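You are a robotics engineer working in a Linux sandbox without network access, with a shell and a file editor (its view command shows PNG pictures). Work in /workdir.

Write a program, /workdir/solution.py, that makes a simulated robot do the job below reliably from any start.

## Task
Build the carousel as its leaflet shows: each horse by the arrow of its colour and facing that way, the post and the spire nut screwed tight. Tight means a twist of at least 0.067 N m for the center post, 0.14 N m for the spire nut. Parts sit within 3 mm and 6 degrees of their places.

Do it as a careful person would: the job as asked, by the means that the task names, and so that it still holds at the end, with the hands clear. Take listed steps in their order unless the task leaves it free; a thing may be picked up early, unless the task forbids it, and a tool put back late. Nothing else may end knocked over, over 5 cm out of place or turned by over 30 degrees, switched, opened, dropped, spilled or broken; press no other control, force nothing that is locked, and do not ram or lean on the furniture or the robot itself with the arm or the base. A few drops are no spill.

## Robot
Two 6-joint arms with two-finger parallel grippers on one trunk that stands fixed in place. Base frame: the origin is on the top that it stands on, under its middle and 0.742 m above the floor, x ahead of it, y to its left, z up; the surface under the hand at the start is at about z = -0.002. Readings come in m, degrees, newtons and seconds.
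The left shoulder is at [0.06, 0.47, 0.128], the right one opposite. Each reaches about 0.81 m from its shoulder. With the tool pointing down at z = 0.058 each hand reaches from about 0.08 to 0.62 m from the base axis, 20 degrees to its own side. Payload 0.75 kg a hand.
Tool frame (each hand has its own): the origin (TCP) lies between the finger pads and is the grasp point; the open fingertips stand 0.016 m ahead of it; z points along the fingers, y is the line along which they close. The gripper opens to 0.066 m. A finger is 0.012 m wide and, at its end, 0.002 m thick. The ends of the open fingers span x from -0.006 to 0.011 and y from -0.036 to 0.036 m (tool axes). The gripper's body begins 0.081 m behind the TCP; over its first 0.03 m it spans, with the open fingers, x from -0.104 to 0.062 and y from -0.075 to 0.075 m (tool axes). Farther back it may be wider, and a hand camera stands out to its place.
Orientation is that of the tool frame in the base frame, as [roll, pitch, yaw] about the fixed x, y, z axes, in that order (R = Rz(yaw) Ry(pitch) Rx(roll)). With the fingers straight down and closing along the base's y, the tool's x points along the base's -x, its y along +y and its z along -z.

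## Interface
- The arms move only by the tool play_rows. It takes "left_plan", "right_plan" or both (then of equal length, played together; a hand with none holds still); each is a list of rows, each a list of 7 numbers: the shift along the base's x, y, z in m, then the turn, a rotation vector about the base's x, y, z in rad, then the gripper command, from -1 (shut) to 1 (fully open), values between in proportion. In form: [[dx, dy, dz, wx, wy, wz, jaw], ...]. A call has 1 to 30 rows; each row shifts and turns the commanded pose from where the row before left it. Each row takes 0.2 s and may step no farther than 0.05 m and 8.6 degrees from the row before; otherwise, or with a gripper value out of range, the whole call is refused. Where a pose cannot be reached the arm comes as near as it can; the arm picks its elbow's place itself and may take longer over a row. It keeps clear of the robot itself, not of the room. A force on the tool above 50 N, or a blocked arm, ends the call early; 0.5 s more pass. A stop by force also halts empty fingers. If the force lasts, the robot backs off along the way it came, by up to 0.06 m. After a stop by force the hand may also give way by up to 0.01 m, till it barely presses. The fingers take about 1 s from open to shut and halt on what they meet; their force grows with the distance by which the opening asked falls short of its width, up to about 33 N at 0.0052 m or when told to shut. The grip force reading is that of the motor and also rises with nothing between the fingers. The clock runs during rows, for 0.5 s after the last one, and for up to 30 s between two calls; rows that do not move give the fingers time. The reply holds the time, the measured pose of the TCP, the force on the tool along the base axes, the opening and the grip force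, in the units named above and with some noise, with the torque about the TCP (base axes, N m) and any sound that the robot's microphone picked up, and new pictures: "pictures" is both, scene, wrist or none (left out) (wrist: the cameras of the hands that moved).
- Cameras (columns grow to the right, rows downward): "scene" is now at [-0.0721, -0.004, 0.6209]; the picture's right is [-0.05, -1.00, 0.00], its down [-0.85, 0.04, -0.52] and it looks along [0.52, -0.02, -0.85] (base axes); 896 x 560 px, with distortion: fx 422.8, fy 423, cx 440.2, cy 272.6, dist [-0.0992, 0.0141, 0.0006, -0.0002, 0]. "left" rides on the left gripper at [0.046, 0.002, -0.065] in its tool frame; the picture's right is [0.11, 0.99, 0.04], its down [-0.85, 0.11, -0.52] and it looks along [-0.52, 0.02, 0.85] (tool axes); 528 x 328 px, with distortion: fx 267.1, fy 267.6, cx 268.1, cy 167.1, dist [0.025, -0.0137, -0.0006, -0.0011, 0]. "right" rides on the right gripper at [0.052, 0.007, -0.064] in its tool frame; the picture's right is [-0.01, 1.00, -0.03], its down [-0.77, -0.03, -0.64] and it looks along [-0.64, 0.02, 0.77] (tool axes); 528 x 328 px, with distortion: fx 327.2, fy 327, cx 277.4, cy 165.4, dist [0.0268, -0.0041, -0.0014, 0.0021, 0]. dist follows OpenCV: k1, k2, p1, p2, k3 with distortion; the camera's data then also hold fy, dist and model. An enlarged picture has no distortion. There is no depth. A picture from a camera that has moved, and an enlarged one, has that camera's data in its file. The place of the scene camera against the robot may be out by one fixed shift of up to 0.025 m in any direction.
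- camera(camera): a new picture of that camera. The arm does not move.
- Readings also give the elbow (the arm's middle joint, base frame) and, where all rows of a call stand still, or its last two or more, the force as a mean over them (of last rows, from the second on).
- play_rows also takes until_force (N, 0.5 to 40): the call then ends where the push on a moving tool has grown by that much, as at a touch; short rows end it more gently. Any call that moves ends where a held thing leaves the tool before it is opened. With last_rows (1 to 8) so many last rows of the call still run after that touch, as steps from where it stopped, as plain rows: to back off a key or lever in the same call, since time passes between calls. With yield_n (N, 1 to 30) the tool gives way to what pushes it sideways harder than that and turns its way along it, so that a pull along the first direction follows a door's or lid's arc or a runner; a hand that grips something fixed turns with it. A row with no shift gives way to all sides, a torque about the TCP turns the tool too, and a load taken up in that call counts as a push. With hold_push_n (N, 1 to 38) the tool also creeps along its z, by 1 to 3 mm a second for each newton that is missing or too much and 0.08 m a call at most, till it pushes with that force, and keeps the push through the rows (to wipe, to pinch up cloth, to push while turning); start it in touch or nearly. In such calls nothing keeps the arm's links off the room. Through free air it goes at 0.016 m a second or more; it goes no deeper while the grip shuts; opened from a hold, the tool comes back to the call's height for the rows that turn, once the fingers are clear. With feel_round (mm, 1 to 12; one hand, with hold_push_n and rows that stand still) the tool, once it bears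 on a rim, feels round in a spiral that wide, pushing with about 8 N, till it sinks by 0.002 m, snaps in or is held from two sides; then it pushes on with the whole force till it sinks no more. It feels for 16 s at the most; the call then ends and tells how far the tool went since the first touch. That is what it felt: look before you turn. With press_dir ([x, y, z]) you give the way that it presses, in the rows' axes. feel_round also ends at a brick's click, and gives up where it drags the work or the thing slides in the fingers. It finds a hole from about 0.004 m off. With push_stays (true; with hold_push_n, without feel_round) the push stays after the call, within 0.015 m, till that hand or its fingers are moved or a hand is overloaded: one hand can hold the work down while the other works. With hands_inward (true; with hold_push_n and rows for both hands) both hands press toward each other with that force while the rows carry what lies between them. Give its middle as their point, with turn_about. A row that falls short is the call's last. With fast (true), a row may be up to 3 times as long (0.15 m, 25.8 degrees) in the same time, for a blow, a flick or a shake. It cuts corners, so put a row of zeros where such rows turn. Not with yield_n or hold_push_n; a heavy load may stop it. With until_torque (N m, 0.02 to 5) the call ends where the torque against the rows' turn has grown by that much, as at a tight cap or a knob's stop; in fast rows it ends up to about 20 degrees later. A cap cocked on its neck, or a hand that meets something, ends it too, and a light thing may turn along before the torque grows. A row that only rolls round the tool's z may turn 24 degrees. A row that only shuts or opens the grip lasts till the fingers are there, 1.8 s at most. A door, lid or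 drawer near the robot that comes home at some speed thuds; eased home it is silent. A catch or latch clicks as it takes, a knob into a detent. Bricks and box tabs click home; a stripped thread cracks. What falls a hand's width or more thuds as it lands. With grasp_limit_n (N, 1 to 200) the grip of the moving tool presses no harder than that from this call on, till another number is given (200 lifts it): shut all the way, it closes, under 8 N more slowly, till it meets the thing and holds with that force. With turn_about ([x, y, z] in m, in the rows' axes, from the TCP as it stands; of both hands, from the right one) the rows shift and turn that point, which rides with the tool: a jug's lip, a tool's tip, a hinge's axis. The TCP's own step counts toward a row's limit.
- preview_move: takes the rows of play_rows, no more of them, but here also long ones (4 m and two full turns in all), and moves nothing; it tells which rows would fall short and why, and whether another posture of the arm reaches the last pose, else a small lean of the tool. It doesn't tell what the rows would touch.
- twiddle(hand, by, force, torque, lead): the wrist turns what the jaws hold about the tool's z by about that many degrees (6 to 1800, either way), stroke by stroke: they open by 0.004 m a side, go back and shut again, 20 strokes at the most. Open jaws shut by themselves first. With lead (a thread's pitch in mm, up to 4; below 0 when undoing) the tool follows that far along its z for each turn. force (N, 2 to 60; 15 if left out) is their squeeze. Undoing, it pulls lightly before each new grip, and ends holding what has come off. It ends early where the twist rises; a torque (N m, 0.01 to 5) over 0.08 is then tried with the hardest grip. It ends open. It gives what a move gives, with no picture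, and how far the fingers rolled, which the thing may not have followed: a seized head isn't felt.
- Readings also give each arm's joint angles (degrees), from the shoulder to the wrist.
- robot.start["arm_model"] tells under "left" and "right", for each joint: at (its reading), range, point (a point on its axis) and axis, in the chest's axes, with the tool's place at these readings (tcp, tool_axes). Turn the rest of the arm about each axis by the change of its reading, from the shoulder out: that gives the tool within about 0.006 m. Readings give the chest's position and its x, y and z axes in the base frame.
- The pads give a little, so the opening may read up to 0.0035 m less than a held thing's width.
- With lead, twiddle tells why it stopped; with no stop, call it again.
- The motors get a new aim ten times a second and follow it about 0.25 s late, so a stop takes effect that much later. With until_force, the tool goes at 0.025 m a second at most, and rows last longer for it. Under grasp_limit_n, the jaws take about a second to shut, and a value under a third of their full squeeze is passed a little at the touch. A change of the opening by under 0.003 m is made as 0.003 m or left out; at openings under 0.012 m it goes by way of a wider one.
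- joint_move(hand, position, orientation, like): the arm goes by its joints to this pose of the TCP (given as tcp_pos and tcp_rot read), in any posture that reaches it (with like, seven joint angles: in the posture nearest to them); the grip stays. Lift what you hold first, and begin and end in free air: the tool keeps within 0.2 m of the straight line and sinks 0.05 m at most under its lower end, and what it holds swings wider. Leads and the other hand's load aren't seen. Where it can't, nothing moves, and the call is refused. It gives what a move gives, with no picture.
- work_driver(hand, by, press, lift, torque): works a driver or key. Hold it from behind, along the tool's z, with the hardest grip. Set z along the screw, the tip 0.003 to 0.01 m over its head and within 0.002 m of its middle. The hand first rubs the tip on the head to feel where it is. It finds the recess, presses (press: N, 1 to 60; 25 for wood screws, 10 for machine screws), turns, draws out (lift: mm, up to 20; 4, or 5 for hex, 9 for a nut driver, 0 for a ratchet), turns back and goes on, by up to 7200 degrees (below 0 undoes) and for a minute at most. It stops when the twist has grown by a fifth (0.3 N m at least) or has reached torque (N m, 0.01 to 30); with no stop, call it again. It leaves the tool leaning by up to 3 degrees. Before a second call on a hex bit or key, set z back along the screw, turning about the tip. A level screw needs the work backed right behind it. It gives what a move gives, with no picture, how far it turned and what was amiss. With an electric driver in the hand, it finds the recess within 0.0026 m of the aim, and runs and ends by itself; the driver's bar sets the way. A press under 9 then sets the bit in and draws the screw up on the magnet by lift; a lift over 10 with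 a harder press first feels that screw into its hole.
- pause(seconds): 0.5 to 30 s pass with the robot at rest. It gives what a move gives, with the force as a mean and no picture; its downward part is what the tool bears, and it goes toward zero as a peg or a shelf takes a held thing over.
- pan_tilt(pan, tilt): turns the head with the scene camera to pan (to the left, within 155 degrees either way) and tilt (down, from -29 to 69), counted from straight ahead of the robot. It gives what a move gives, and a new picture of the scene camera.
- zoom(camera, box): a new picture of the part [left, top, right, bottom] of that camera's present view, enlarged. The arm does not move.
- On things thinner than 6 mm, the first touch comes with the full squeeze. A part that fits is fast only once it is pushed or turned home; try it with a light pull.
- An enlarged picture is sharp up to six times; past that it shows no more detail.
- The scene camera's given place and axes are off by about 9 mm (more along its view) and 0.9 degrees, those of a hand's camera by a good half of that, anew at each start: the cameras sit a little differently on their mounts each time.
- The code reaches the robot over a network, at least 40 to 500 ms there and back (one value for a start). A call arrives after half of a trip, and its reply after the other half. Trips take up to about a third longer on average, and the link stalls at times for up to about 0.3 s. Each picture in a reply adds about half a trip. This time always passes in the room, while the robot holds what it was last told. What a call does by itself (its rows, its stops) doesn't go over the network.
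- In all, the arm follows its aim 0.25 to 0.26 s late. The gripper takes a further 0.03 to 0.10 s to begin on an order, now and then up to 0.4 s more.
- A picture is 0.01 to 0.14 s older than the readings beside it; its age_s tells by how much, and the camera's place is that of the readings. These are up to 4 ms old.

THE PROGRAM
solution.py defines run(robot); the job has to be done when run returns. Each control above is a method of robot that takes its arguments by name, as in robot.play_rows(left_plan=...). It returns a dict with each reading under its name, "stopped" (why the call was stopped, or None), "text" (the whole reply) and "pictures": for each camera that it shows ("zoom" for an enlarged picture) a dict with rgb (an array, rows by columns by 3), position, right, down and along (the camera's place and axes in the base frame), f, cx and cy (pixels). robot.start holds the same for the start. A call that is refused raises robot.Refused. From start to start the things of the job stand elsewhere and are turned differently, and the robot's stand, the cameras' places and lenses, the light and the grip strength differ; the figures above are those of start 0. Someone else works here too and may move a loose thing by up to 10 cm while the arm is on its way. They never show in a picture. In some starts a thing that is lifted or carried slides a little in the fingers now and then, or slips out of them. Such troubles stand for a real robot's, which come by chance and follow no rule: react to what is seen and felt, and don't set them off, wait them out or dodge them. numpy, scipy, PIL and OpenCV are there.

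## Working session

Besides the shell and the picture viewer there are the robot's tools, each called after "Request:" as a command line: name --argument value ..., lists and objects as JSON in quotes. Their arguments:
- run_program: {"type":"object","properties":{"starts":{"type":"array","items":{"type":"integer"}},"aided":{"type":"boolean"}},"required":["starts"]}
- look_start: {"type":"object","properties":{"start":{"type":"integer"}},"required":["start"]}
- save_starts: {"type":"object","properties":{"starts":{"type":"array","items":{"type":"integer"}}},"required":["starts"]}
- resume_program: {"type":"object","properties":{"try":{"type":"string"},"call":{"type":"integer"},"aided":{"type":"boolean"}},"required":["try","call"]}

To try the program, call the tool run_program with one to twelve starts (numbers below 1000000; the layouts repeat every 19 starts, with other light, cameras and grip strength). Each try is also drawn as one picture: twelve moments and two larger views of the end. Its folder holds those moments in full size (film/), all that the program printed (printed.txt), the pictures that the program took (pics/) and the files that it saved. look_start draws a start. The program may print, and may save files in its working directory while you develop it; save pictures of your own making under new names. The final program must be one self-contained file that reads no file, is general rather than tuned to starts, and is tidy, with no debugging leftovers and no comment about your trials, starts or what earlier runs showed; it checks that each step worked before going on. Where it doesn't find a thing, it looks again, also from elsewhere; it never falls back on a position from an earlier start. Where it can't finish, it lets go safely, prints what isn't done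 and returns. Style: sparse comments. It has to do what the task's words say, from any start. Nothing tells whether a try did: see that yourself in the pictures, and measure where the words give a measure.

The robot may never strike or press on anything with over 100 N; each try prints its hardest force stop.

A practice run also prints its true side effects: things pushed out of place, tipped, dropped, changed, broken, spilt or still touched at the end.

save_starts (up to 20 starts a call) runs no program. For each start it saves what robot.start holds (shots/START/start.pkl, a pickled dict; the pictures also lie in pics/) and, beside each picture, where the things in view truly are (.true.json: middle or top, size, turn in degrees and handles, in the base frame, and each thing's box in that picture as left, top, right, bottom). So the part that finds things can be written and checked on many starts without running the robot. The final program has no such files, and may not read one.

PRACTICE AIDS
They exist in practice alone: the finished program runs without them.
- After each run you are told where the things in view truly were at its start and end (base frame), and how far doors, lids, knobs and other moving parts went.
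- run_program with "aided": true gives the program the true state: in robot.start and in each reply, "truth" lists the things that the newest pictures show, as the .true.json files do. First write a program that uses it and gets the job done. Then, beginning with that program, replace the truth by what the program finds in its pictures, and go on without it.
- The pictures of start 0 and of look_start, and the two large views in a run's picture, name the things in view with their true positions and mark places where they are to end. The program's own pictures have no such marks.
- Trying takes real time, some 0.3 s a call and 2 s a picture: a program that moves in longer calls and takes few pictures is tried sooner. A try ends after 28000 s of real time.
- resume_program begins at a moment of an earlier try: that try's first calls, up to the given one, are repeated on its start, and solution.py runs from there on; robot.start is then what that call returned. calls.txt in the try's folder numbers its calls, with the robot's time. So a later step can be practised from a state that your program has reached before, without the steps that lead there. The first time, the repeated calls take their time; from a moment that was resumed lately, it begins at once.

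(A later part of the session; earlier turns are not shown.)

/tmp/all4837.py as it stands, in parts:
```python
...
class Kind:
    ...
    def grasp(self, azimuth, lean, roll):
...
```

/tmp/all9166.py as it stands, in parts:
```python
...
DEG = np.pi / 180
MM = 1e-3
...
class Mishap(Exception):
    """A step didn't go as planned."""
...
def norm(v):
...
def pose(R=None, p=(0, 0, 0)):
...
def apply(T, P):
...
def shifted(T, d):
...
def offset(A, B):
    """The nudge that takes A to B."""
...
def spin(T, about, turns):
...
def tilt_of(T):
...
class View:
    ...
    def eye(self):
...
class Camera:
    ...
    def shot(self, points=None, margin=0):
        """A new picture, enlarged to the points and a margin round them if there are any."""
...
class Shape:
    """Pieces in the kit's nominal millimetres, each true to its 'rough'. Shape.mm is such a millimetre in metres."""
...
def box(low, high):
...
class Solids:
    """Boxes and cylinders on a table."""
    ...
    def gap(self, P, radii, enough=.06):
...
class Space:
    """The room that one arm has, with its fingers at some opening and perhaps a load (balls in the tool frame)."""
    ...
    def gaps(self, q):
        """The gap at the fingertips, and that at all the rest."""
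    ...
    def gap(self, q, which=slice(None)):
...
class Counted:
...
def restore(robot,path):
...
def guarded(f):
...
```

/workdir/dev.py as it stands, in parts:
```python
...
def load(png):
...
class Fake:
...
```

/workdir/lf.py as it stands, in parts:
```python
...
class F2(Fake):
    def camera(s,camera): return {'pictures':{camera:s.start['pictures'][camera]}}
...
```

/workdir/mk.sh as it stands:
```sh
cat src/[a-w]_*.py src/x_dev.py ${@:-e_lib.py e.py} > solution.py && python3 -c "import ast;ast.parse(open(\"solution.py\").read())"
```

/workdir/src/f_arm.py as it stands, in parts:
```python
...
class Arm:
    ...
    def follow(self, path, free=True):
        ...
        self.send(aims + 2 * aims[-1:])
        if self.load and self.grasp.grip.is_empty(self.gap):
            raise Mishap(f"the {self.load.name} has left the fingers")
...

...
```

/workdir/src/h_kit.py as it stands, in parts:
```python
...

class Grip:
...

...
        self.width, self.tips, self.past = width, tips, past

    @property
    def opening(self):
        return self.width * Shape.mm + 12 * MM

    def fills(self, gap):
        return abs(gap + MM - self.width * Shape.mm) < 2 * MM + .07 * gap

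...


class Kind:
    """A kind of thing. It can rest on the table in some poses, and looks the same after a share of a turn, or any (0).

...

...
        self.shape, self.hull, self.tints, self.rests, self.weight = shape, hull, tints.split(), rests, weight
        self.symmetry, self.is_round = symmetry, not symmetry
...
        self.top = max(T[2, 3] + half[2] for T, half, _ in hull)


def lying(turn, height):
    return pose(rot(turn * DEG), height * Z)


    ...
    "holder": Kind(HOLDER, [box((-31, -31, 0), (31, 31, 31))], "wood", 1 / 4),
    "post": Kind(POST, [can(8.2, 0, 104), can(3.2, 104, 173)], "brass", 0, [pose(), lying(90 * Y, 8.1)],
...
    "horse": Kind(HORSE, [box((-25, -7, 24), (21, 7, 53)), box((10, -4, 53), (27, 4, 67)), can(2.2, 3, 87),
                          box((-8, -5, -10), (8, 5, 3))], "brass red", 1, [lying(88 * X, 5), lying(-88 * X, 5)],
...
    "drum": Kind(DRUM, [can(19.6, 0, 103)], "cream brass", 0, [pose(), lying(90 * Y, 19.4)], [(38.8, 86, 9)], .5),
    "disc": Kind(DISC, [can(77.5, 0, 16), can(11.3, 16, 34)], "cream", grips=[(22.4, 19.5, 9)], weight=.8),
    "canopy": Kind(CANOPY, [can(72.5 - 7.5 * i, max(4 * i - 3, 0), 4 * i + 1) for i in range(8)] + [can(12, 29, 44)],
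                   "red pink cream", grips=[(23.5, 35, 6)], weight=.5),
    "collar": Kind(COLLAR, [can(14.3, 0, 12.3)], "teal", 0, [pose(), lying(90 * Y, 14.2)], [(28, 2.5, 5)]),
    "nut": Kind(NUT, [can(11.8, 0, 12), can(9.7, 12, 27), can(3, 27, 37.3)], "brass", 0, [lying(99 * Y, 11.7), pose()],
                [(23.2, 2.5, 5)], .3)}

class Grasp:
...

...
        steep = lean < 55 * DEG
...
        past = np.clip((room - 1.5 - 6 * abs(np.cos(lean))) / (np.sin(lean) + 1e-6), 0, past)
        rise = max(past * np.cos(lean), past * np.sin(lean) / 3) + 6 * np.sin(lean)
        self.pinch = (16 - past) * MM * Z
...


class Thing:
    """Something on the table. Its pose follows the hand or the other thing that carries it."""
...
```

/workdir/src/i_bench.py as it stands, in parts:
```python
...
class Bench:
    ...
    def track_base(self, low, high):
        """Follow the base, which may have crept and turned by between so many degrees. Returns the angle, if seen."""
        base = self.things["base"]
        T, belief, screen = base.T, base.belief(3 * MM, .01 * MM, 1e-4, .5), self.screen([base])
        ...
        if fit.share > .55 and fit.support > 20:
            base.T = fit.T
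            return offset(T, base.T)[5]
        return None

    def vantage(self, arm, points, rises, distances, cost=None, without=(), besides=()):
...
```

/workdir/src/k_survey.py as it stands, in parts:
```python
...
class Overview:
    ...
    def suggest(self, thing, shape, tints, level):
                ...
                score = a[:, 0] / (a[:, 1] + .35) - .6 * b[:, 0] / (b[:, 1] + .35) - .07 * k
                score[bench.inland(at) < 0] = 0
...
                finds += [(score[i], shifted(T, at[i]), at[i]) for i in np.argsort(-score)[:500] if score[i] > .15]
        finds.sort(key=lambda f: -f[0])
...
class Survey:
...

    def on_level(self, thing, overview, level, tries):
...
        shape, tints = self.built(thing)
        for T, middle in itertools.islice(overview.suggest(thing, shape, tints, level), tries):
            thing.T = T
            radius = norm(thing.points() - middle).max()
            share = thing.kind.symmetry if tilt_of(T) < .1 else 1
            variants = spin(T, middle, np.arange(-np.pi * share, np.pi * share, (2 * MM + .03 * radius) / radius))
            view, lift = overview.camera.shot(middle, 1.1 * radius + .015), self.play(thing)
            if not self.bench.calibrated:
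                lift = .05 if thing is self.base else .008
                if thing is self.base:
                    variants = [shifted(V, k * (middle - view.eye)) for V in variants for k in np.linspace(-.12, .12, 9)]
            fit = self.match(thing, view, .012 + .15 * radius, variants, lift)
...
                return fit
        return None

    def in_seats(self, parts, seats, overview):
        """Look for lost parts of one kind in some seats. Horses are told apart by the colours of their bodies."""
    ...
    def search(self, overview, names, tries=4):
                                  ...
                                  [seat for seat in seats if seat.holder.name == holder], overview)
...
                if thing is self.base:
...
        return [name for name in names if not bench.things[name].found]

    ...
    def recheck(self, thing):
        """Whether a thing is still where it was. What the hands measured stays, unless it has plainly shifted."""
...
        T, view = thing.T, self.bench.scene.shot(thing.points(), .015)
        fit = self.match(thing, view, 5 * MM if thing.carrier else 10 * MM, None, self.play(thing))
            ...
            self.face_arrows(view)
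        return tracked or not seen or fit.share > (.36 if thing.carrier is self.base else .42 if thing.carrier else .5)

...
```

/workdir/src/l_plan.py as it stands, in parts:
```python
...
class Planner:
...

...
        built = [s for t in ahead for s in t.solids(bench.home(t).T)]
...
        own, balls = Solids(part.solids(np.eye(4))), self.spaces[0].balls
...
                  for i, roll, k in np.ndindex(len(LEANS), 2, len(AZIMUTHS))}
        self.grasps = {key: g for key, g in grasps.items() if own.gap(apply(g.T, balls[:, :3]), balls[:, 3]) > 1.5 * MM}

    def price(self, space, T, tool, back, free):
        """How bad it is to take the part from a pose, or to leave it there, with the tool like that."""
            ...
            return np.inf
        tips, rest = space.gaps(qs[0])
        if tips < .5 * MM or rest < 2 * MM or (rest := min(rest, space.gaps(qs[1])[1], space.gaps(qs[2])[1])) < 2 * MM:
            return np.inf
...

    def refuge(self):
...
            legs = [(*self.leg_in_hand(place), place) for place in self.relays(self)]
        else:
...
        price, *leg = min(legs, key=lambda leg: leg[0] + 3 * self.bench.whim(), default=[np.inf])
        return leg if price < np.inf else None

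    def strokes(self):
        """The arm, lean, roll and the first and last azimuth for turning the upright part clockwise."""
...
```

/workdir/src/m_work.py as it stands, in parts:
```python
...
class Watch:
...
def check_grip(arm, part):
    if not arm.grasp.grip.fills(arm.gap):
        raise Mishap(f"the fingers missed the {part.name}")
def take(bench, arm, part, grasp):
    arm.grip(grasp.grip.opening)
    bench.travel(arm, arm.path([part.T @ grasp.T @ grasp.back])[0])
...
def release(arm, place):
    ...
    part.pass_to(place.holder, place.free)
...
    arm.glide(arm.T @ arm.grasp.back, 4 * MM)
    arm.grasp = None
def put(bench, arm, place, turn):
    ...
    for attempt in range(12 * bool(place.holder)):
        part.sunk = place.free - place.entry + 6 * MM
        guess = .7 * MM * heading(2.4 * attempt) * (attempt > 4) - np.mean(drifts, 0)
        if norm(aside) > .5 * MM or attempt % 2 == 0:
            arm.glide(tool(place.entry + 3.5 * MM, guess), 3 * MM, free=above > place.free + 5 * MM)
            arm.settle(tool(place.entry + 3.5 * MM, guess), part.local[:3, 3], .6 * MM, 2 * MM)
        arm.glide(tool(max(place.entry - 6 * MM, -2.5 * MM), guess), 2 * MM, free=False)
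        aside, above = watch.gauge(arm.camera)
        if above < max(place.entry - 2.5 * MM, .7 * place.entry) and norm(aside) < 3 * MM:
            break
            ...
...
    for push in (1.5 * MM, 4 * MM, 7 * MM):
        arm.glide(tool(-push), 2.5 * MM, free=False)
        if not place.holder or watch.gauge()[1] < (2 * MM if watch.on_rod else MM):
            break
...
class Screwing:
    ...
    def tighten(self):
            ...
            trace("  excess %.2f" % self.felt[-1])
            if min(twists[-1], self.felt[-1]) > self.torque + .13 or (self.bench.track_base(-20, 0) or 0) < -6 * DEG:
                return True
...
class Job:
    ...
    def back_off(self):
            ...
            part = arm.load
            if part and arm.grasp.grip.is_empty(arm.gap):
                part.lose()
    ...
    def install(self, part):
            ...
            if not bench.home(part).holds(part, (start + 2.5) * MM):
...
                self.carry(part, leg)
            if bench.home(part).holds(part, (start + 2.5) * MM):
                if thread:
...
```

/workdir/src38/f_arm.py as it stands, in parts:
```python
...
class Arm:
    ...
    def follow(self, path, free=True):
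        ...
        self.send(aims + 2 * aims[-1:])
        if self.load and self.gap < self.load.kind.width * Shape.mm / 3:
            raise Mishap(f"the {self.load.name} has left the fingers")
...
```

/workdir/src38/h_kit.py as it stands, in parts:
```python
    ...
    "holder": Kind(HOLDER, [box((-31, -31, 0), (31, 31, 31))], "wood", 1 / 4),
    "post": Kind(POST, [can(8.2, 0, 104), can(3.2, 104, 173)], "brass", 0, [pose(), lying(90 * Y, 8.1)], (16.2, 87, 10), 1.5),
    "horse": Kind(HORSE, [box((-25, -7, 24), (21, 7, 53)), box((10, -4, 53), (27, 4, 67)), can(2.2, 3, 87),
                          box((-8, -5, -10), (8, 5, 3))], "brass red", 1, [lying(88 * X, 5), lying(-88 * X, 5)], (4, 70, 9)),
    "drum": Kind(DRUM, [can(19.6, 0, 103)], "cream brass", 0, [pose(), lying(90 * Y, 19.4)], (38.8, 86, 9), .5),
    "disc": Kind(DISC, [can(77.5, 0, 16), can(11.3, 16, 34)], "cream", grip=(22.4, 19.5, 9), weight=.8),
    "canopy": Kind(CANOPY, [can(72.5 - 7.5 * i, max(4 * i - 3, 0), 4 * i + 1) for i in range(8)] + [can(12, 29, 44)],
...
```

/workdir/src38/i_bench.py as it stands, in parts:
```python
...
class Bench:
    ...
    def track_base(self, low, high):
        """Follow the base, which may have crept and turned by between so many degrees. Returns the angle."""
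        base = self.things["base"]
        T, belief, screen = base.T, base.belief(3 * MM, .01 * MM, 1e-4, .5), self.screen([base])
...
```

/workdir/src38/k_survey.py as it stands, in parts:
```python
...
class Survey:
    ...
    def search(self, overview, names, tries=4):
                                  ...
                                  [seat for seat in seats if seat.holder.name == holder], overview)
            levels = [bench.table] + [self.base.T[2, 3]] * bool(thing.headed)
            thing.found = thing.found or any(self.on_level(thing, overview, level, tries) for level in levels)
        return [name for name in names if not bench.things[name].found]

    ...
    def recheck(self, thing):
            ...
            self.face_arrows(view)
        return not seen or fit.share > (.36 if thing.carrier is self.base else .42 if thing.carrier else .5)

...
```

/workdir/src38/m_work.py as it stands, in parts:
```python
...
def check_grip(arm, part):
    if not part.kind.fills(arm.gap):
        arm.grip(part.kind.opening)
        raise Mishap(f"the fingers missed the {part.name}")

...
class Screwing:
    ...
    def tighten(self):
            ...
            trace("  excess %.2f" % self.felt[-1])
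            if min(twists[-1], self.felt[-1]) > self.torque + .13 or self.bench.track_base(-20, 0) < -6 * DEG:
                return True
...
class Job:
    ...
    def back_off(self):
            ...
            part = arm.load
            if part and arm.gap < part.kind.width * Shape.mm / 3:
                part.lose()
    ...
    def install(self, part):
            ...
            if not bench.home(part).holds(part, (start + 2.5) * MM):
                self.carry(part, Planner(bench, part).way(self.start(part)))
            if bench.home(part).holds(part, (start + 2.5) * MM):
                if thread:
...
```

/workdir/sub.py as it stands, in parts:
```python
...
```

View /workdir/v/a.png

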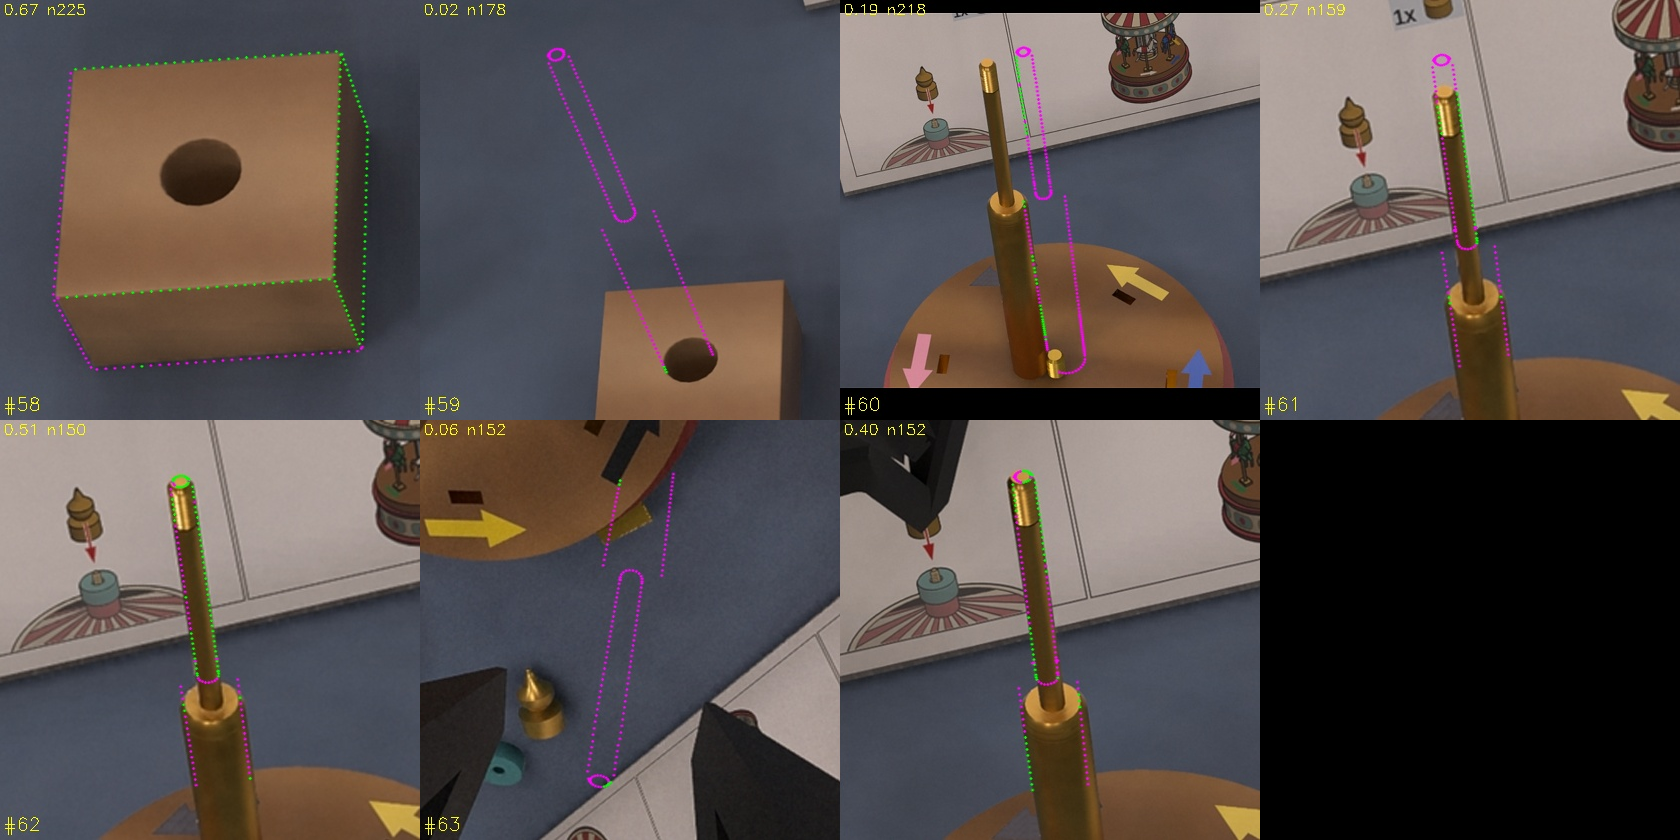

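```bash
cd /workdir && python3 - <<'E'
from sub import *
# best level
cut('k','    def on_level(self','    def in_seats','''    def on_level(self, thing, overview, level, tries):
        """The first good fit of a thing that rests on a level, if there is one."""
        shape, tints = self.built(thing)
        for T, middle in itertools.islice(overview.suggest(thing, shape, tints, level), tries):
            thing.T = T
            radius = norm(thing.points() - middle).max()
            share = thing.kind.symmetry if tilt_of(T) < .1 else 1
            variants = spin(T, middle, np.arange(-np.pi * share, np.pi * share, (2 * MM + .03 * radius) / radius))
            view, lift = overview.camera.shot(middle, 1.1 * radius + .015), self.play(thing)
            if not self.bench.calibrated:
                lift = .05 if thing is self.base else .008
                if thing is self.base:
                    variants = [shifted(V, k * (middle - view.eye)) for V in variants for k in np.linspace(-.12, .12, 9)]
            fit = self.match(thing, view, .012 + .15 * radius, variants, lift)
            if fit.share > .5 and fit.support > (100 if thing is self.base else 45):
                return fit
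        return None

''')
sub('k','''            levels = [bench.table] + [self.base.T[2, 3]] * bool(thing.headed)
            thing.found = thing.found or any(self.on_level(thing, overview, level, tries) for level in levels)
''','''            levels = [] if thing.found else [bench.table] + [self.base.T[2, 3]] * bool(thing.headed)
            if fits := [fit for level in levels if (fit := self.on_level(thing, overview, level, tries))]:
                best = max(fits, key=lambda fit: fit.merit)
                thing.T, thing.found = best.T, True
                if thing is self.base:
                    self.face_arrows(best.sights[0].view)
''')
sub('k','''                score[bench.inland(at) < 0] = 0
''','''                score[bench.inland(at) < 0] = 0
                score[(level > bench.table) & (norm((at - bench.things["base"].T[:3, 3])[:, :2]) > .08)] = 0
''')
# base recheck by arrows
sub('k','''        if thing is self.base:
            self.bench.track_base(-30, 30)
''','''        tracked = thing is self.base and self.bench.track_base(-30, 30) is not None
''')
sub('k','''        return not seen or fit.share > (''','''        return tracked or not seen or fit.share > (''')
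sub('i','''Returns the angle."""
        base = self.things["base"]''','''Returns the angle, if seen."""
        base = self.things["base"]''')
sub('i','''            base.T = fit.T
        return offset(T, base.T)[5]
''','''            base.T = fit.T
            return offset(T, base.T)[5]
        return None
''')
sub('m','self.bench.track_base(-20, 0) < -6 * DEG','(self.bench.track_base(-20, 0) or 0) < -6 * DEG')
# staged descent
sub('m','''    for push in (1.5 * MM, 4 * MM, 7 * MM):
        part.sunk = place.free
''','''    part.sunk = place.free
    for height in np.arange(place.entry - .018, .008, -.02):
        arm.glide(tool(height), 2.5 * MM, free=False)
        if part.T[2, 3] > place.T[2, 3] + height + .009:
            part.sunk = place.free - height
            raise Mishap(f"the {part.name} jams")
    for push in (1.5 * MM, 4 * MM, 7 * MM):
''')
# spare grips
cut('h','class Kind:','def lying','''class Grip:
    """A part is gripped across a width, with the fingertips at a height and a way past its axis."""

    def __init__(self, width, tips, past):
        self.width, self.tips, self.past = width, tips, past

    @property
    def opening(self):
        return self.width * Shape.mm + 12 * MM

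    def fills(self, gap):
        return abs(gap + MM - self.width * Shape.mm) < 2 * MM + .07 * gap

    def is_empty(self, gap):
        return gap < self.width * Shape.mm / 3


class Kind:
    """A kind of thing. It can rest on the table in some poses, and looks the same after a share of a turn, or any (0).

    All grips but the first are spares for a fallen part."""

    def __init__(self, shape, hull, tints, symmetry=0., rests=(pose(),), grips=(), weight=.1):
        self.shape, self.hull, self.tints, self.rests, self.weight = shape, hull, tints.split(), rests, weight
        self.symmetry, self.is_round = symmetry, not symmetry
        self.grips = [Grip(*grip) for grip in grips]
        self.top = max(T[2, 3] + half[2] for T, half, _ in hull)


''')
sub('h','''"brass", 0, [pose(), lying(90 * Y, 8.1)], (16.2, 87, 10), 1.5),''','''"brass", 0, [pose(), lying(90 * Y, 8.1)],
                 [(16.2, 87, 10), (16.2, 50, 10), (16.2, 15, 10)], 1.5),''')
sub('h','''[lying(88 * X, 5), lying(-88 * X, 5)], (4, 70, 9)),''','''[lying(88 * X, 5), lying(-88 * X, 5)],
                  [(4, 70, 9), (4, 7, 3)]),''')
sub('h','(38.8, 86, 9), .5','[(38.8, 86, 9)], .5')
sub('h','grip=(22.4, 19.5, 9)','grips=[(22.4, 19.5, 9)]')
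sub('h','grip=(23.5, 35, 6)','grips=[(23.5, 35, 6)]')
sub('h','(28, 2.5, 5)','[(28, 2.5, 5)]')
sub('h','(23.2, 2.5, 5)','[(23.2, 2.5, 5)]')
cut('h','    def __init__(self, kind, azimuth','class Thing','''    def __init__(self, kind, azimuth, lean, roll, spare=0, room=np.inf):
        grip = self.grip = kind.grips[spare]
        steep = lean < 55 * DEG
        past = grip.past if steep else min(grip.past, 3.5 + grip.width / 8)
        past = np.clip((room - 2 - 6 * abs(np.cos(lean))) / (np.sin(lean) + 1e-6), 0, past)
        rise = max(past * np.cos(lean), past * np.sin(lean) / 3) + 6 * np.sin(lean)
        self.pinch = (16 - past) * MM * Z
        self.T = leaning((grip.tips * Shape.mm + rise * MM) * Z, azimuth, lean, roll) @ pose(p=-self.pinch)
        self.back = pose(p=-np.clip(steep * (kind.top - grip.tips) * Shape.mm / np.cos(lean) + .02, .045, .12) * Z)


''')
sub('f','self.load and self.gap < self.load.kind.width * Shape.mm / 3','self.load and self.grasp.grip.is_empty(self.gap)')
sub('m','part and arm.gap < part.kind.width * Shape.mm / 3','part and arm.grasp.grip.is_empty(arm.gap)')
sub('m','arm.grip(arm.grasp.opening)','arm.grip(arm.grasp.grip.opening)')
sub('m','not part.kind.fills(arm.gap)','not arm.grasp.grip.fills(arm.gap)')
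sub('m','''    arm.grip(part.kind.opening)
    arm.glide(arm.T @ arm.grasp.back''','''    arm.grip(arm.grasp.grip.opening)
    arm.glide(arm.T @ arm.grasp.back''')
s=open('src/m_work.py').read().replace('part.kind.opening','grasp.grip.opening'); open('src/m_work.py','w').write(s)
cut('l','    def __init__(self, bench, part, ahead','    def price(','''    def __init__(self, bench, part, ahead=(), spare=0):
        self.bench, self.part, grip = bench, part, part.kind.grips[spare]
        built = [s for t in ahead for s in t.solids(bench.home(t).T)]
        self.spaces = [Space(arm, bench.space(arm, [part, *ahead], True, built).solids, grip.opening) for arm in bench.arms]
        own, balls = Solids(part.solids(np.eye(4))), self.spaces[0].balls
        room = min((T[2, 3] for T in part.kind.rests if min(tilt_of(T), tilt_of(part.T)) > 1), default=np.inf)
        grasps = {(i, roll, k): Grasp(part.kind, AZIMUTHS[k], LEANS[i], roll * np.pi, spare, room)
                  for i, roll, k in np.ndindex(len(LEANS), 2, len(AZIMUTHS))}
        self.grasps = {key: g for key, g in grasps.items() if own.gap(apply(g.T, balls[:, :3]), balls[:, 3]) > 1.5 * MM}

''')
sub('h','(room - 2 - 6 *','(room - 1.5 - 6 *')
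cut('l','    def refuge(','    def strokes(','''    def refuge(self):
        """The best leg to anywhere that the part can be left."""
        if self.part.carrier in self.bench.arms:
            legs = [(*self.leg_in_hand(place), place) for place in self.relays(self)]
        else:
            here = self.prices(self.part.T, self.part.sunk)
            legs = [(*self.leg(here, self.prices(p.T, p.free)), p) for p in self.relays(self) if here.min() < np.inf]
        price, *leg = min(legs, key=lambda leg: leg[0] + 3 * self.bench.whim(), default=[np.inf])
        return leg if price < np.inf else None

''')
sub('m','''                self.carry(part, Planner(bench, part).way(self.start(part)))
''','''                leg = Planner(bench, part).way(self.start(part))
                for spare in range(1, len(part.kind.grips)):
                    leg = leg or Planner(bench, part, spare=spare).refuge()
                self.carry(part, leg)
''')
E
grep -n "kind\.\(width\|opening\|tips\|past\|fills\)" src/*; python3 undef.py
cat > t.py <<'E'
from dev import *
for s,m,name in ((20,'m418','green horse'),(27,'m607','white horse'),(24,'m117','post'),(19,'m156','post')):
    j=restore(Counted(Fake(s)),f'038_start{s}/{m}'); b=j.bench; p=b.things[name]; b.failures=0
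    print(s,m,p.T[:3,3]*1000,tilt_of(p.T)/DEG)
    for spare in range(len(p.kind.grips)):
        P=Planner(b,p,spare=spare); t=time.time(); print(' ',spare,len(P.grasps),P.prices(p.T,0).min()); leg=P.refuge()
        if leg:
            print(leg[0].side,180-tilt_of(leg[1].T)/DEG,leg[3].T[:3,3],tilt_of(leg[3].T)/DEG,time.time()-t)
            p.T=leg[3].T; leg=Planner(b,p).way(j.start(p)); print(leg and leg[3].T[:3,3]); break
E
python3 t.py
```

```text
unused local local in depth
unused local at in home
unused local taken in seats
unused local y in limbs
unused local arrow in arrow_costs
unused local wood in arrow_costs
unused local x in arrow_costs
unused local ray in watch
unused local screen in bare
unused local apart in suggest
unused local places in face_arrows
unused local p in in_seats
unused local holder in search
unused local built in __init__
unused local own in __init__
unused local balls in __init__
unused local space in leg_in_hand
unused local tool in gauge
unused local laps in stalled
unused local height in stalled
unused local span in stalled
unused local c in fill_truth
unused local c in layout
once: ['io', 'persistent_id', 'fill_truth', '__getattr__', 'least_squares', 'restore']
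20 m418 [241.97 117.12   3.38] 88.01514988870844
  0 820 inf
  1 60 2.152457669196851
left 89.99999999999999 [0.41 0.36 0.  ] 88.0 1.1428511142730713
c418 plan green horse 4.48 left lean 50 relay
[0.33 0.06 0.06]
27 m607 [ 150.54 -191.46   -4.28] 87.00911430929574
  0 828 inf
  1 56 inf
24 m117 [426.81  34.05   2.77] 90.69041586234636
  0 1056 inf
  1 720 inf
  2 576 6.02472045819208
left 89.99999999999999 [0.47 0.31 0.  ] 90.0 2.6965296268463135
c117 plan post 2.18 left lean 62 
[ 0.31 -0.04  0.06]
19 m156 [343.94  43.17  65.61] 90.41111890983733
  0 1056 inf
  1 720 inf
  2 576 inf
```

```bash
cd /workdir && python3 - <<'E'
from sub import *
sub('l','''        tips, rest = space.gaps(qs[0])
        if tips < .5 * MM or rest''','''        tips, rest = space.gaps(qs[0])
        if tips < (.5 - .7 * self.bench.failures) * MM or rest''')
E
cat > t.py <<'E'
from dev import *
for s,m,name in ((27,'m607','white horse'),):
    j=restore(Counted(Fake(s)),f'038_start{s}/{m}'); b=j.bench; p=b.things[name]; b.failures=0
    P=Planner(b,p,spare=1)
    for key,g in P.grasps.items():
        tool=p.T@g.T
        if tool[2,2]<-.4:
          for sp in P.spaces:
            qs=[sp.arm.solve(T) for T in (tool,shifted(tool,.015*Z),tool@g.back)]
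            if qs[0] is not None: print('  ',sp.arm.side,round(LEANS[key[0]]/DEG),key[1:],np.round(qs[0]/DEG),[None if q is None else np.round(np.array(sp.gaps(q))*1000) for q in qs])
E
python3 t.py
```

```text
   left 105 (0, 31) [-80.  48.  68. -13.  23. -50.] [array([ -3., -12.]), array([10., -6.]), array([10.,  4.])]
   right 105 (0, 31) [ 77.  31. 101. -10.  89. 101.] [array([ -3., -12.]), array([10., -6.]), array([10.,  4.])]
   left 105 (0, 32) [-81.  50.  60.  -2.  35. -59.] [array([-2., -3.]), array([10.,  7.]), array([10., 18.])]
   right 105 (0, 32) [ 78.  26. 107. -12.  82. 103.] [array([-2., -3.]), array([10.,  7.]), array([10., 18.])]
   left 105 (0, 33) [-82.  55.  49.   5.  48. -63.] [array([-1.,  9.]), array([10., 19.]), array([10., 21.])]
   right 105 (0, 33) [ 78.  21. 112. -13.  74. 106.] [array([-1.,  9.]), array([10., 19.]), array([10., 21.])]
   right 105 (0, 39) [ 87.  -1. 145. -51.  32. 157.] [array([-1., 20.]), array([10., 35.]), array([10., 59.])]
   right 105 (0, 41) [  92.   -1.  155.  -92.   31. -155.] [array([-2., 12.]), array([10., 27.]), None]
   left 105 (1, 31) [-80.  48.  68. -13.  23. 130.] [array([-3., -9.]), array([10., -3.]), array([10., 14.])]
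   right 105 (1, 31) [ 77.  31. 101. -10.  89. -79.] [array([-3., -9.]), array([10., -3.]), array([10., 14.])]
   left 105 (1, 32) [-81.  50.  60.  -2.  35. 121.] [array([-2.,  0.]), array([10.,  8.]), array([10., 21.])]
   right 105 (1, 32) [ 78.  26. 107. -12.  82. -77.] [array([-2.,  0.]), array([10.,  8.]), array([10., 21.])]
   left 105 (1, 33) [-82.  55.  49.   5.  48. 117.] [array([-1., 11.]), array([10., 22.]), array([10., 24.])]
   right 105 (1, 33) [ 78.  21. 112. -13.  74. -74.] [array([-1., 11.]), array([10., 22.]), array([10., 24.])]
   right 105 (1, 39) [ 87.  -1. 145. -51.  32. -23.] [array([-1., 20.]), array([10., 35.]), array([10., 59.])]
   right 105 (1, 40) [ 89.  -2. 150. -71.  29.  -1.] [array([-2., 16.]), array([10., 31.]), array([10., 53.])]
   right 105 (1, 41) [ 92.  -1. 155. -92.  31.  25.] [array([-2., 12.]), array([10., 27.]), array([10., 47.])]
```

```bash
cd /workdir && python3 - <<'E'
from sub import *
sub('h','(4, 7, 3)','(4, 5.5, 3)')
E
python3 t.py | head -20; cat > e.py <<'E'
RES={1:'038_start20/m418',8:'038_start27/m607',5:'038_start24/m111',0:'038_start19/m97'}
def run(robot):
    R=Counted(robot)
    c=np.array(robot.start['left_tcp_pos']+robot.start['right_tcp_pos'])
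    def d(p):
        j=restore(R,p); return norm(np.r_[j.bench.arms[0].reply['left_tcp_pos'],j.bench.arms[1].reply['right_tcp_pos']]-c)
    p=min(RES.values(),key=d); j=restore(R,p); print(p)
    for a in j.bench.arms:
        if a.grasp: a.grasp.grip=a.load.kind.grips[0]
    j.back_off()
    guarded(lambda:j.retry(j.install,j.undone()[0]))
E
sh mk.sh
```

```text
   right 90 (0, 35) [ 71.   9. 125.  -3.  55.  97.] [array([ 2., 27.]), array([10., 28.]), array([10., 26.])]
   right 90 (0, 37) [ 72.   1. 136.  -6.  37. 101.] [array([ 2., 29.]), array([10., 44.]), array([10., 60.])]
   right 90 (1, 35) [ 71.   9. 125.  -3.  55. -83.] [array([ 2., 28.]), array([10., 28.]), array([10., 26.])]
   right 90 (1, 37) [ 72.   1. 136.  -6.  37. -79.] [array([ 2., 29.]), array([10., 44.]), array([10., 60.])]
```

Request:
resume_program --try "038_start20" --call 418 --aided true

```text
start 20: the program ran to its end; ended at 1022 s after 36 calls; force stops 0; side effects: none; picture: runs/039_start20/film.png
truly, at the start (base frame, m): carousel base middle [0.338, 0.01, 0.035], turned -89.0 degrees; white carousel horse middle [0.092, 0.215, 0.057], turned 29.0 degrees; blue carousel horse middle [0.069, 0.257, 0.057], turned 29.0 degrees; yellow carousel horse middle [0.138, 0.132, 0.057], turned 29.0 degrees; black carousel horse middle [0.161, 0.09, 0.057], turned 34.0 degrees; pink carousel horse middle [0.115, 0.173, 0.057], turned 26.0 degrees; green carousel horse middle [0.185, 0.049, 0.057], turned 29.0 degrees; mirror drum middle [0.382, 0.205, 0.052], turned -72.0 degrees; ceiling disc middle [0.231, -0.216, 0.016], turned -71.0 degrees; striped canopy middle [0.443, -0.319, 0.021], turned 85.0 degrees; canopy collar middle [0.405, -0.179, 0.005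], turned -85.0 degrees; center post middle [0.316, 0.181, 0.094], turned -23.0 degrees; spire nut middle [0.474, 0.12, 0.009], turned -89.0 degrees; post holder middle [0.316, 0.181, 0.015], turned -71.0 degrees; horse holder middle [0.125, 0.152, 0.008], turned -61.0 degrees; carousel leaflet middle [0.622, 0.081, 0.141], turned -84.0 degrees
truly, at the end (base frame, m): carousel base middle [0.339, 0.005, 0.035], turned -90.0 degrees; white carousel horse middle [0.091, 0.216, 0.057], turned 29.0 degrees; blue carousel horse middle [0.068, 0.257, 0.057], turned 29.0 degrees; yellow carousel horse middle [0.138, 0.132, 0.057], turned 29.0 degrees; black carousel horse middle [0.16, 0.09, 0.057], turned 36.0 degrees; pink carousel horse middle [0.115, 0.174, 0.057], turned 26.0 degrees; green carousel horse middle [0.255, 0.155, 0.005], turned 159.0 degrees; mirror drum middle [0.382, 0.205, 0.052], turned -72.0 degrees; ceiling disc middle [0.231, -0.216, 0.016], turned -71.0 degrees; striped canopy middle [0.443, -0.319, 0.021], turned 85.0 degrees; canopy collar middle [0.405, -0.179, 0.005], turned -85.0 degrees; center post middle [0.331, 0.005, 0.149], turned 22.0 degrees; spire nut middle [0.474, 0.12, 0.009], turned -89.0 degrees; post holder middle [0.316, 0.181, 0.015], turned -71.0 degrees
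038_start20/m418
Trying again: no hand can bring the green horse to its place.
Trying again: no hand can bring the green horse to its place.
Trying again: no hand can bring the green horse to its place.
Trying again: no hand can bring the green horse to its place.
Trying again: no hand can bring the green horse to its place.
etry
    return step(*args)
  File "solution.py", line 2196, in install
    self.carry(part, leg)
    ~~~~~~~~~~^^^^^^^^^^^
  File "solution.py", line 2171, in carry
    raise Mishap(f"no hand can bring the {part.name} to its place")
<run_path>.Mishap: no hand can bring the green horse to its place
```

```bash
cd /workdir && python3 - <<'E'
from sub import *
sub('h','(4, 5.5, 3)','(4, 7.5, 3)')
sub('h','box((-25, -7, 24), (21, 7, 53))','box((-25, -7, 27), (21, 7, 53))')
E
python3 t.py | head -20; sh mk.sh
```

```text
   right 90 (0, 33) [ 70.  19. 113.  -1.  71.  95.] [array([-1.,  2.]), array([10., 11.]), array([ 10., -13.])]
   right 90 (0, 34) [ 70.  14. 119.  -2.  63.  96.] [array([ 1., 14.]), array([10., 16.]), array([10.,  5.])]
   right 90 (0, 35) [ 71.   9. 125.  -3.  55.  97.] [array([ 2., 27.]), array([10., 28.]), array([10., 26.])]
   right 90 (0, 36) [ 71.   5. 130.  -4.  46.  98.] [array([ 3., 30.]), array([10., 41.]), array([10., 47.])]
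   right 90 (0, 37) [ 72.   1. 136.  -6.  37. 100.] [array([ 2., 29.]), array([10., 44.]), array([10., 60.])]
   right 90 (0, 38) [ 72.  -3. 142. -10.  27. 104.] [array([ 1., 26.]), array([10., 41.]), array([10., 60.])]
   right 90 (1, 33) [ 70.  19. 113.  -1.  71. -85.] [array([-1.,  2.]), array([10., 11.]), array([ 10., -12.])]
   right 90 (1, 34) [ 70.  14. 119.  -2.  63. -84.] [array([ 1., 15.]), array([10., 17.]), array([10.,  5.])]
   right 90 (1, 35) [ 71.   9. 125.  -3.  55. -83.] [array([ 2., 28.]), array([10., 28.]), array([10., 26.])]
   right 90 (1, 36) [ 71.   5. 130.  -4.  46. -82.] [array([ 3., 30.]), array([10., 41.]), array([10., 47.])]
   right 90 (1, 37) [ 72.   1. 136.  -6.  37. -80.] [array([ 2., 29.]), array([10., 44.]), array([10., 60.])]
   right 90 (1, 38) [ 72.  -3. 142. -10.  27. -76.] [array([ 1., 26.]), array([10., 41.]), array([10., 60.])]
   right 105 (0, 30) [ 76.  36.  96. -10.  96.  98.] [array([ -3., -15.]), array([ 10., -15.]), array([ 10., -12.])]
   left 105 (0, 31) [-80.  48.  68. -13.  23. -50.] [array([ -3., -12.]), array([10., -6.]), array([10.,  3.])]
   right 105 (0, 31) [ 77.  31. 101. -10.  89. 101.] [array([ -3., -12.]), array([10., -6.]), array([10.,  3.])]
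   left 105 (0, 32) [-81.  50.  59.  -2.  35. -59.] [array([-2., -3.]), array([10.,  6.]), array([10., 17.])]
   right 105 (0, 32) [ 78.  26. 107. -12.  82. 103.] [array([-2., -3.]), array([10.,  6.]), array([10., 17.])]
   left 105 (0, 33) [-82.  55.  49.   5.  48. -63.] [array([-1.,  8.]), array([10., 19.]), array([10., 20.])]
   right 105 (0, 33) [ 78.  21. 112. -13.  74. 106.] [array([-1.,  8.]), array([10., 19.]), array([10., 20.])]
   right 105 (0, 39) [ 87.  -1. 145. -51.  32. 156.] [array([-1., 20.]), array([10., 35.]), array([10., 59.])]
```

Request:
resume_program --try "038_start20" --call 418 --aided true

```text
start 20: the program ran to its end; ended at 1132 s after 98 calls; force stops 0; side effects: none; picture: runs/040_start20/film.png
truly, at the start (base frame, m): carousel base middle [0.338, 0.01, 0.035], turned -89.0 degrees; white carousel horse middle [0.092, 0.215, 0.057], turned 29.0 degrees; blue carousel horse middle [0.069, 0.257, 0.057], turned 29.0 degrees; yellow carousel horse middle [0.138, 0.132, 0.057], turned 29.0 degrees; black carousel horse middle [0.161, 0.09, 0.057], turned 34.0 degrees; pink carousel horse middle [0.115, 0.173, 0.057], turned 26.0 degrees; green carousel horse middle [0.185, 0.049, 0.057], turned 29.0 degrees; mirror drum middle [0.382, 0.205, 0.052], turned -72.0 degrees; ceiling disc middle [0.231, -0.216, 0.016], turned -71.0 degrees; striped canopy middle [0.443, -0.319, 0.021], turned 85.0 degrees; canopy collar middle [0.405, -0.179, 0.005], turned -85.0 degrees; center post middle [0.316, 0.181, 0.094], turned -23.0 degrees; spire nut middle [0.474, 0.12, 0.009], turned -89.0 degrees; post holder middle [0.316, 0.181, 0.015], turned -71.0 degrees; horse holder middle [0.125, 0.152, 0.008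], turned -61.0 degrees; carousel leaflet middle [0.622, 0.081, 0.141], turned -84.0 degrees
truly, at the end (base frame, m): carousel base middle [0.339, 0.005, 0.035], turned -90.0 degrees; white carousel horse middle [0.091, 0.216, 0.057], turned 29.0 degrees; blue carousel horse middle [0.068, 0.257, 0.057], turned 29.0 degrees; yellow carousel horse middle [0.138, 0.132, 0.057], turned 29.0 degrees; black carousel horse middle [0.16, 0.09, 0.057], turned 36.0 degrees; pink carousel horse middle [0.115, 0.174, 0.057], turned 26.0 degrees; green carousel horse middle [0.283, 0.03, 0.099], turned -120.0 degrees; mirror drum middle [0.382, 0.205, 0.052], turned -72.0 degrees; ceiling disc middle [0.231, -0.216, 0.016], turned -71.0 degrees; striped canopy middle [0.443, -0.319, 0.021], turned 85.0 degrees; canopy collar middle [0.405, -0.179, 0.005], turned -85.0 degrees; center post middle [0.331, 0.005, 0.149], turned 22.0 degrees; spire nut middle [0.474, 0.12, 0.009], turned -89.0 degrees; post holder middle [0.316, 0.181, 0.015], turned -71.0 degrees; horse holder middle [0.125, 0.152, 0.008], turned -61.0 degrees; carousel leaflet middle [0.622, 0.081, 0.141], turned -84.0 degrees
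038_start20/m418
```

Request:
resume_program --try "038_start24" --call 111 --aided true

```text
start 24: the program ran to its end; ended at 692 s after 267 calls; force stops 0; side effects: none; picture: runs/041_start24/film.png
truly, at the start (base frame, m): carousel base middle [0.323, -0.043, 0.03], turned -85.0 degrees; white carousel horse middle [0.28, 0.321, 0.052], turned -9.0 degrees; blue carousel horse middle [0.252, 0.14, 0.052], turned -12.0 degrees; yellow carousel horse middle [0.266, 0.23, 0.052], turned -9.0 degrees; black carousel horse middle [0.259, 0.185, 0.052], turned -9.0 degrees; pink carousel horse middle [0.246, 0.095, 0.052], turned -9.0 degrees; green carousel horse middle [0.273, 0.276, 0.052], turned -9.0 degrees; mirror drum middle [0.382, -0.174, 0.047], turned 51.0 degrees; ceiling disc middle [0.259, -0.483, 0.012], turned -93.0 degrees; striped canopy middle [0.171, -0.236, 0.017], turned -61.0 degrees; canopy collar middle [0.254, -0.34, 0.001], turned 137.0 degrees; center post middle [0.434, 0.094, 0.087], turned -143.0 degrees; spire nut middle [0.312, -0.187, 0.006], turned 36.0 degrees; post holder middle [0.434, 0.094, 0.01], turned -103.0 degrees; horse holder middle [0.261, 0.208, 0.004], turned -99.0 degrees; carousel leaflet middle [0.604, -0.036, 0.133], turned -98.0 degrees
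truly, at the end (base frame, m): carousel base middle [0.243, -0.048, 0.03], turned -85.0 degrees; white carousel horse middle [0.28, 0.321, 0.052], turned -9.0 degrees; blue carousel horse middle [0.252, 0.14, 0.052], turned -12.0 degrees; yellow carousel horse middle [0.266, 0.23, 0.052], turned -9.0 degrees; black carousel horse middle [0.259, 0.185, 0.052], turned -9.0 degrees; pink carousel horse middle [0.246, 0.095, 0.052], turned -9.0 degrees; green carousel horse middle [0.273, 0.276, 0.052], turned -9.0 degrees; mirror drum middle [0.382, -0.174, 0.047], turned 51.0 degrees; ceiling disc middle [0.259, -0.483, 0.012], turned -93.0 degrees; striped canopy middle [0.171, -0.236, 0.017], turned -61.0 degrees; canopy collar middle [0.254, -0.34, 0.001], turned 137.0 degrees; center post middle [0.235, -0.049, 0.139], turned -12.0 degrees; spire nut middle [0.312, -0.187, 0.006], turned 36.0 degrees; horse holder middle [0.261, 0.208, 0.004], turned -99.0 degrees; post holder middle [0.435, 0.094, 0.01], turned -103.0 degrees; carousel leaflet middle [0.604, -0.036, 0.133], turned -98.0 degrees
038_start24/m111
```

Request:
resume_program --try "038_start19" --call 97 --aided true

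```text
start 19: the program ran to its end; ended at 556 s after 252 calls; force stops 0; side effects: none; picture: runs/042_start19/film.png
truly, at the start (base frame, m): carousel base middle [0.336, 0.009, 0.034], turned -102.0 degrees; white carousel horse middle [0.153, 0.357, 0.056], turned 9.0 degrees; blue carousel horse middle [0.183, 0.171, 0.056], turned 9.0 degrees; yellow carousel horse middle [0.161, 0.311, 0.056], turned 9.0 degrees; black carousel horse middle [0.19, 0.124, 0.056], turned 9.0 degrees; pink carousel horse middle [0.168, 0.264, 0.056], turned 9.0 degrees; green carousel horse middle [0.175, 0.217, 0.056], turned 9.0 degrees; mirror drum middle [0.35, 0.308, 0.051], turned -136.0 degrees; ceiling disc middle [0.326, -0.194, 0.015], turned -78.0 degrees; striped canopy middle [0.317, -0.417, 0.021], turned 33.0 degrees; canopy collar middle [0.494, -0.194, 0.004], turned 9.0 degrees; center post middle [0.289, 0.183, 0.093], turned 150.0 degrees; spire nut middle [0.469, -0.127, 0.009], turned 145.0 degrees; post holder middle [0.289, 0.183, 0.014], turned -92.0 degrees; horse holder middle [0.17, 0.24, 0.008], turned -81.0 degrees; carousel leaflet middle [0.632, -0.068, 0.127], turned -80.0 degrees
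truly, at the end (base frame, m): carousel base middle [0.336, 0.006, 0.034], turned -108.0 degrees; white carousel horse middle [0.153, 0.357, 0.056], turned 9.0 degrees; blue carousel horse middle [0.183, 0.171, 0.056], turned 9.0 degrees; yellow carousel horse middle [0.161, 0.311, 0.056], turned 9.0 degrees; black carousel horse middle [0.19, 0.124, 0.056], turned 9.0 degrees; pink carousel horse middle [0.168, 0.264, 0.056], turned 9.0 degrees; green carousel horse middle [0.175, 0.217, 0.056], turned 9.0 degrees; mirror drum middle [0.35, 0.308, 0.051], turned -136.0 degrees; ceiling disc middle [0.326, -0.194, 0.015], turned -78.0 degrees; striped canopy middle [0.317, -0.417, 0.021], turned 33.0 degrees; canopy collar middle [0.494, -0.194, 0.004], turned 9.0 degrees; center post middle [0.329, 0.009, 0.147], turned -93.0 degrees; spire nut middle [0.469, -0.127, 0.009], turned 145.0 degrees; post holder middle [0.322, 0.155, 0.014], turned -92.0 degrees; carousel leaflet middle [0.632, -0.068, 0.127], turned -80.0 degrees; horse holder middle [0.17, 0.24, 0.008], turned -81.0 degrees
038_start19/m97
```

Request:
resume_program --try "038_start27" --call 607 --aided true

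```text
start 27: the program ran to its end; ended at 1221 s after 98 calls; force stops 0; side effects: none; picture: runs/043_start27/film.png
truly, at the start (base frame, m): carousel base middle [0.29, -0.084, 0.027], turned -86.0 degrees; white carousel horse middle [0.164, 0.109, 0.049], turned 2.0 degrees; blue carousel horse middle [0.162, 0.157, 0.049], turned 6.0 degrees; yellow carousel horse middle [0.158, 0.298, 0.049], turned 2.0 degrees; black carousel horse middle [0.156, 0.345, 0.049], turned 2.0 degrees; pink carousel horse middle [0.159, 0.251, 0.049], turned 2.0 degrees; green carousel horse middle [0.161, 0.204, 0.049], turned 2.0 degrees; mirror drum middle [0.375, 0.094, 0.044], turned -173.0 degrees; ceiling disc middle [0.252, -0.305, 0.008], turned -95.0 degrees; striped canopy middle [0.334, -0.48, 0.013], turned 74.0 degrees; canopy collar middle [0.361, -0.324, -0.003], turned 70.0 degrees; center post middle [0.304, 0.063, 0.085], turned 77.0 degrees; spire nut middle [0.415, -0.186, 0.001], turned -13.0 degrees; post holder middle [0.304, 0.063, 0.006], turned -70.0 degrees; horse holder middle [0.158, 0.227, 0.0], turned -88.0 degrees; carousel leaflet middle [0.597, -0.1, 0.122], turned -76.0 degrees
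truly, at the end (base frame, m): carousel base middle [0.29, -0.084, 0.027], turned -86.0 degrees; white carousel horse middle [0.238, -0.115, 0.09], turned -58.0 degrees; blue carousel horse middle [0.287, -0.137, 0.09], turned 4.0 degrees; yellow carousel horse middle [0.33, -0.107, 0.09], turned 64.0 degrees; black carousel horse middle [0.325, -0.054, 0.09], turned 124.0 degrees; pink carousel horse middle [0.277, -0.031, 0.09], turned -176.0 degrees; green carousel horse middle [0.233, -0.062, 0.09], turned -116.0 degrees; mirror drum middle [0.375, 0.094, 0.044], turned -173.0 degrees; ceiling disc middle [0.252, -0.305, 0.008], turned -95.0 degrees; striped canopy middle [0.334, -0.48, 0.013], turned 74.0 degrees; canopy collar middle [0.361, -0.324, -0.003], turned 70.0 degrees; center post middle [0.282, -0.084, 0.139], turned -159.0 degrees; spire nut middle [0.415, -0.186, 0.001], turned -13.0 degrees; post holder middle [0.304, 0.063, 0.006], turned -70.0 degrees; horse holder middle [0.157, 0.229, 0.0], turned -88.0 degrees; carousel leaflet middle [0.597, -0.1, 0.122], turned -76.0 degrees
038_start27/m607
```

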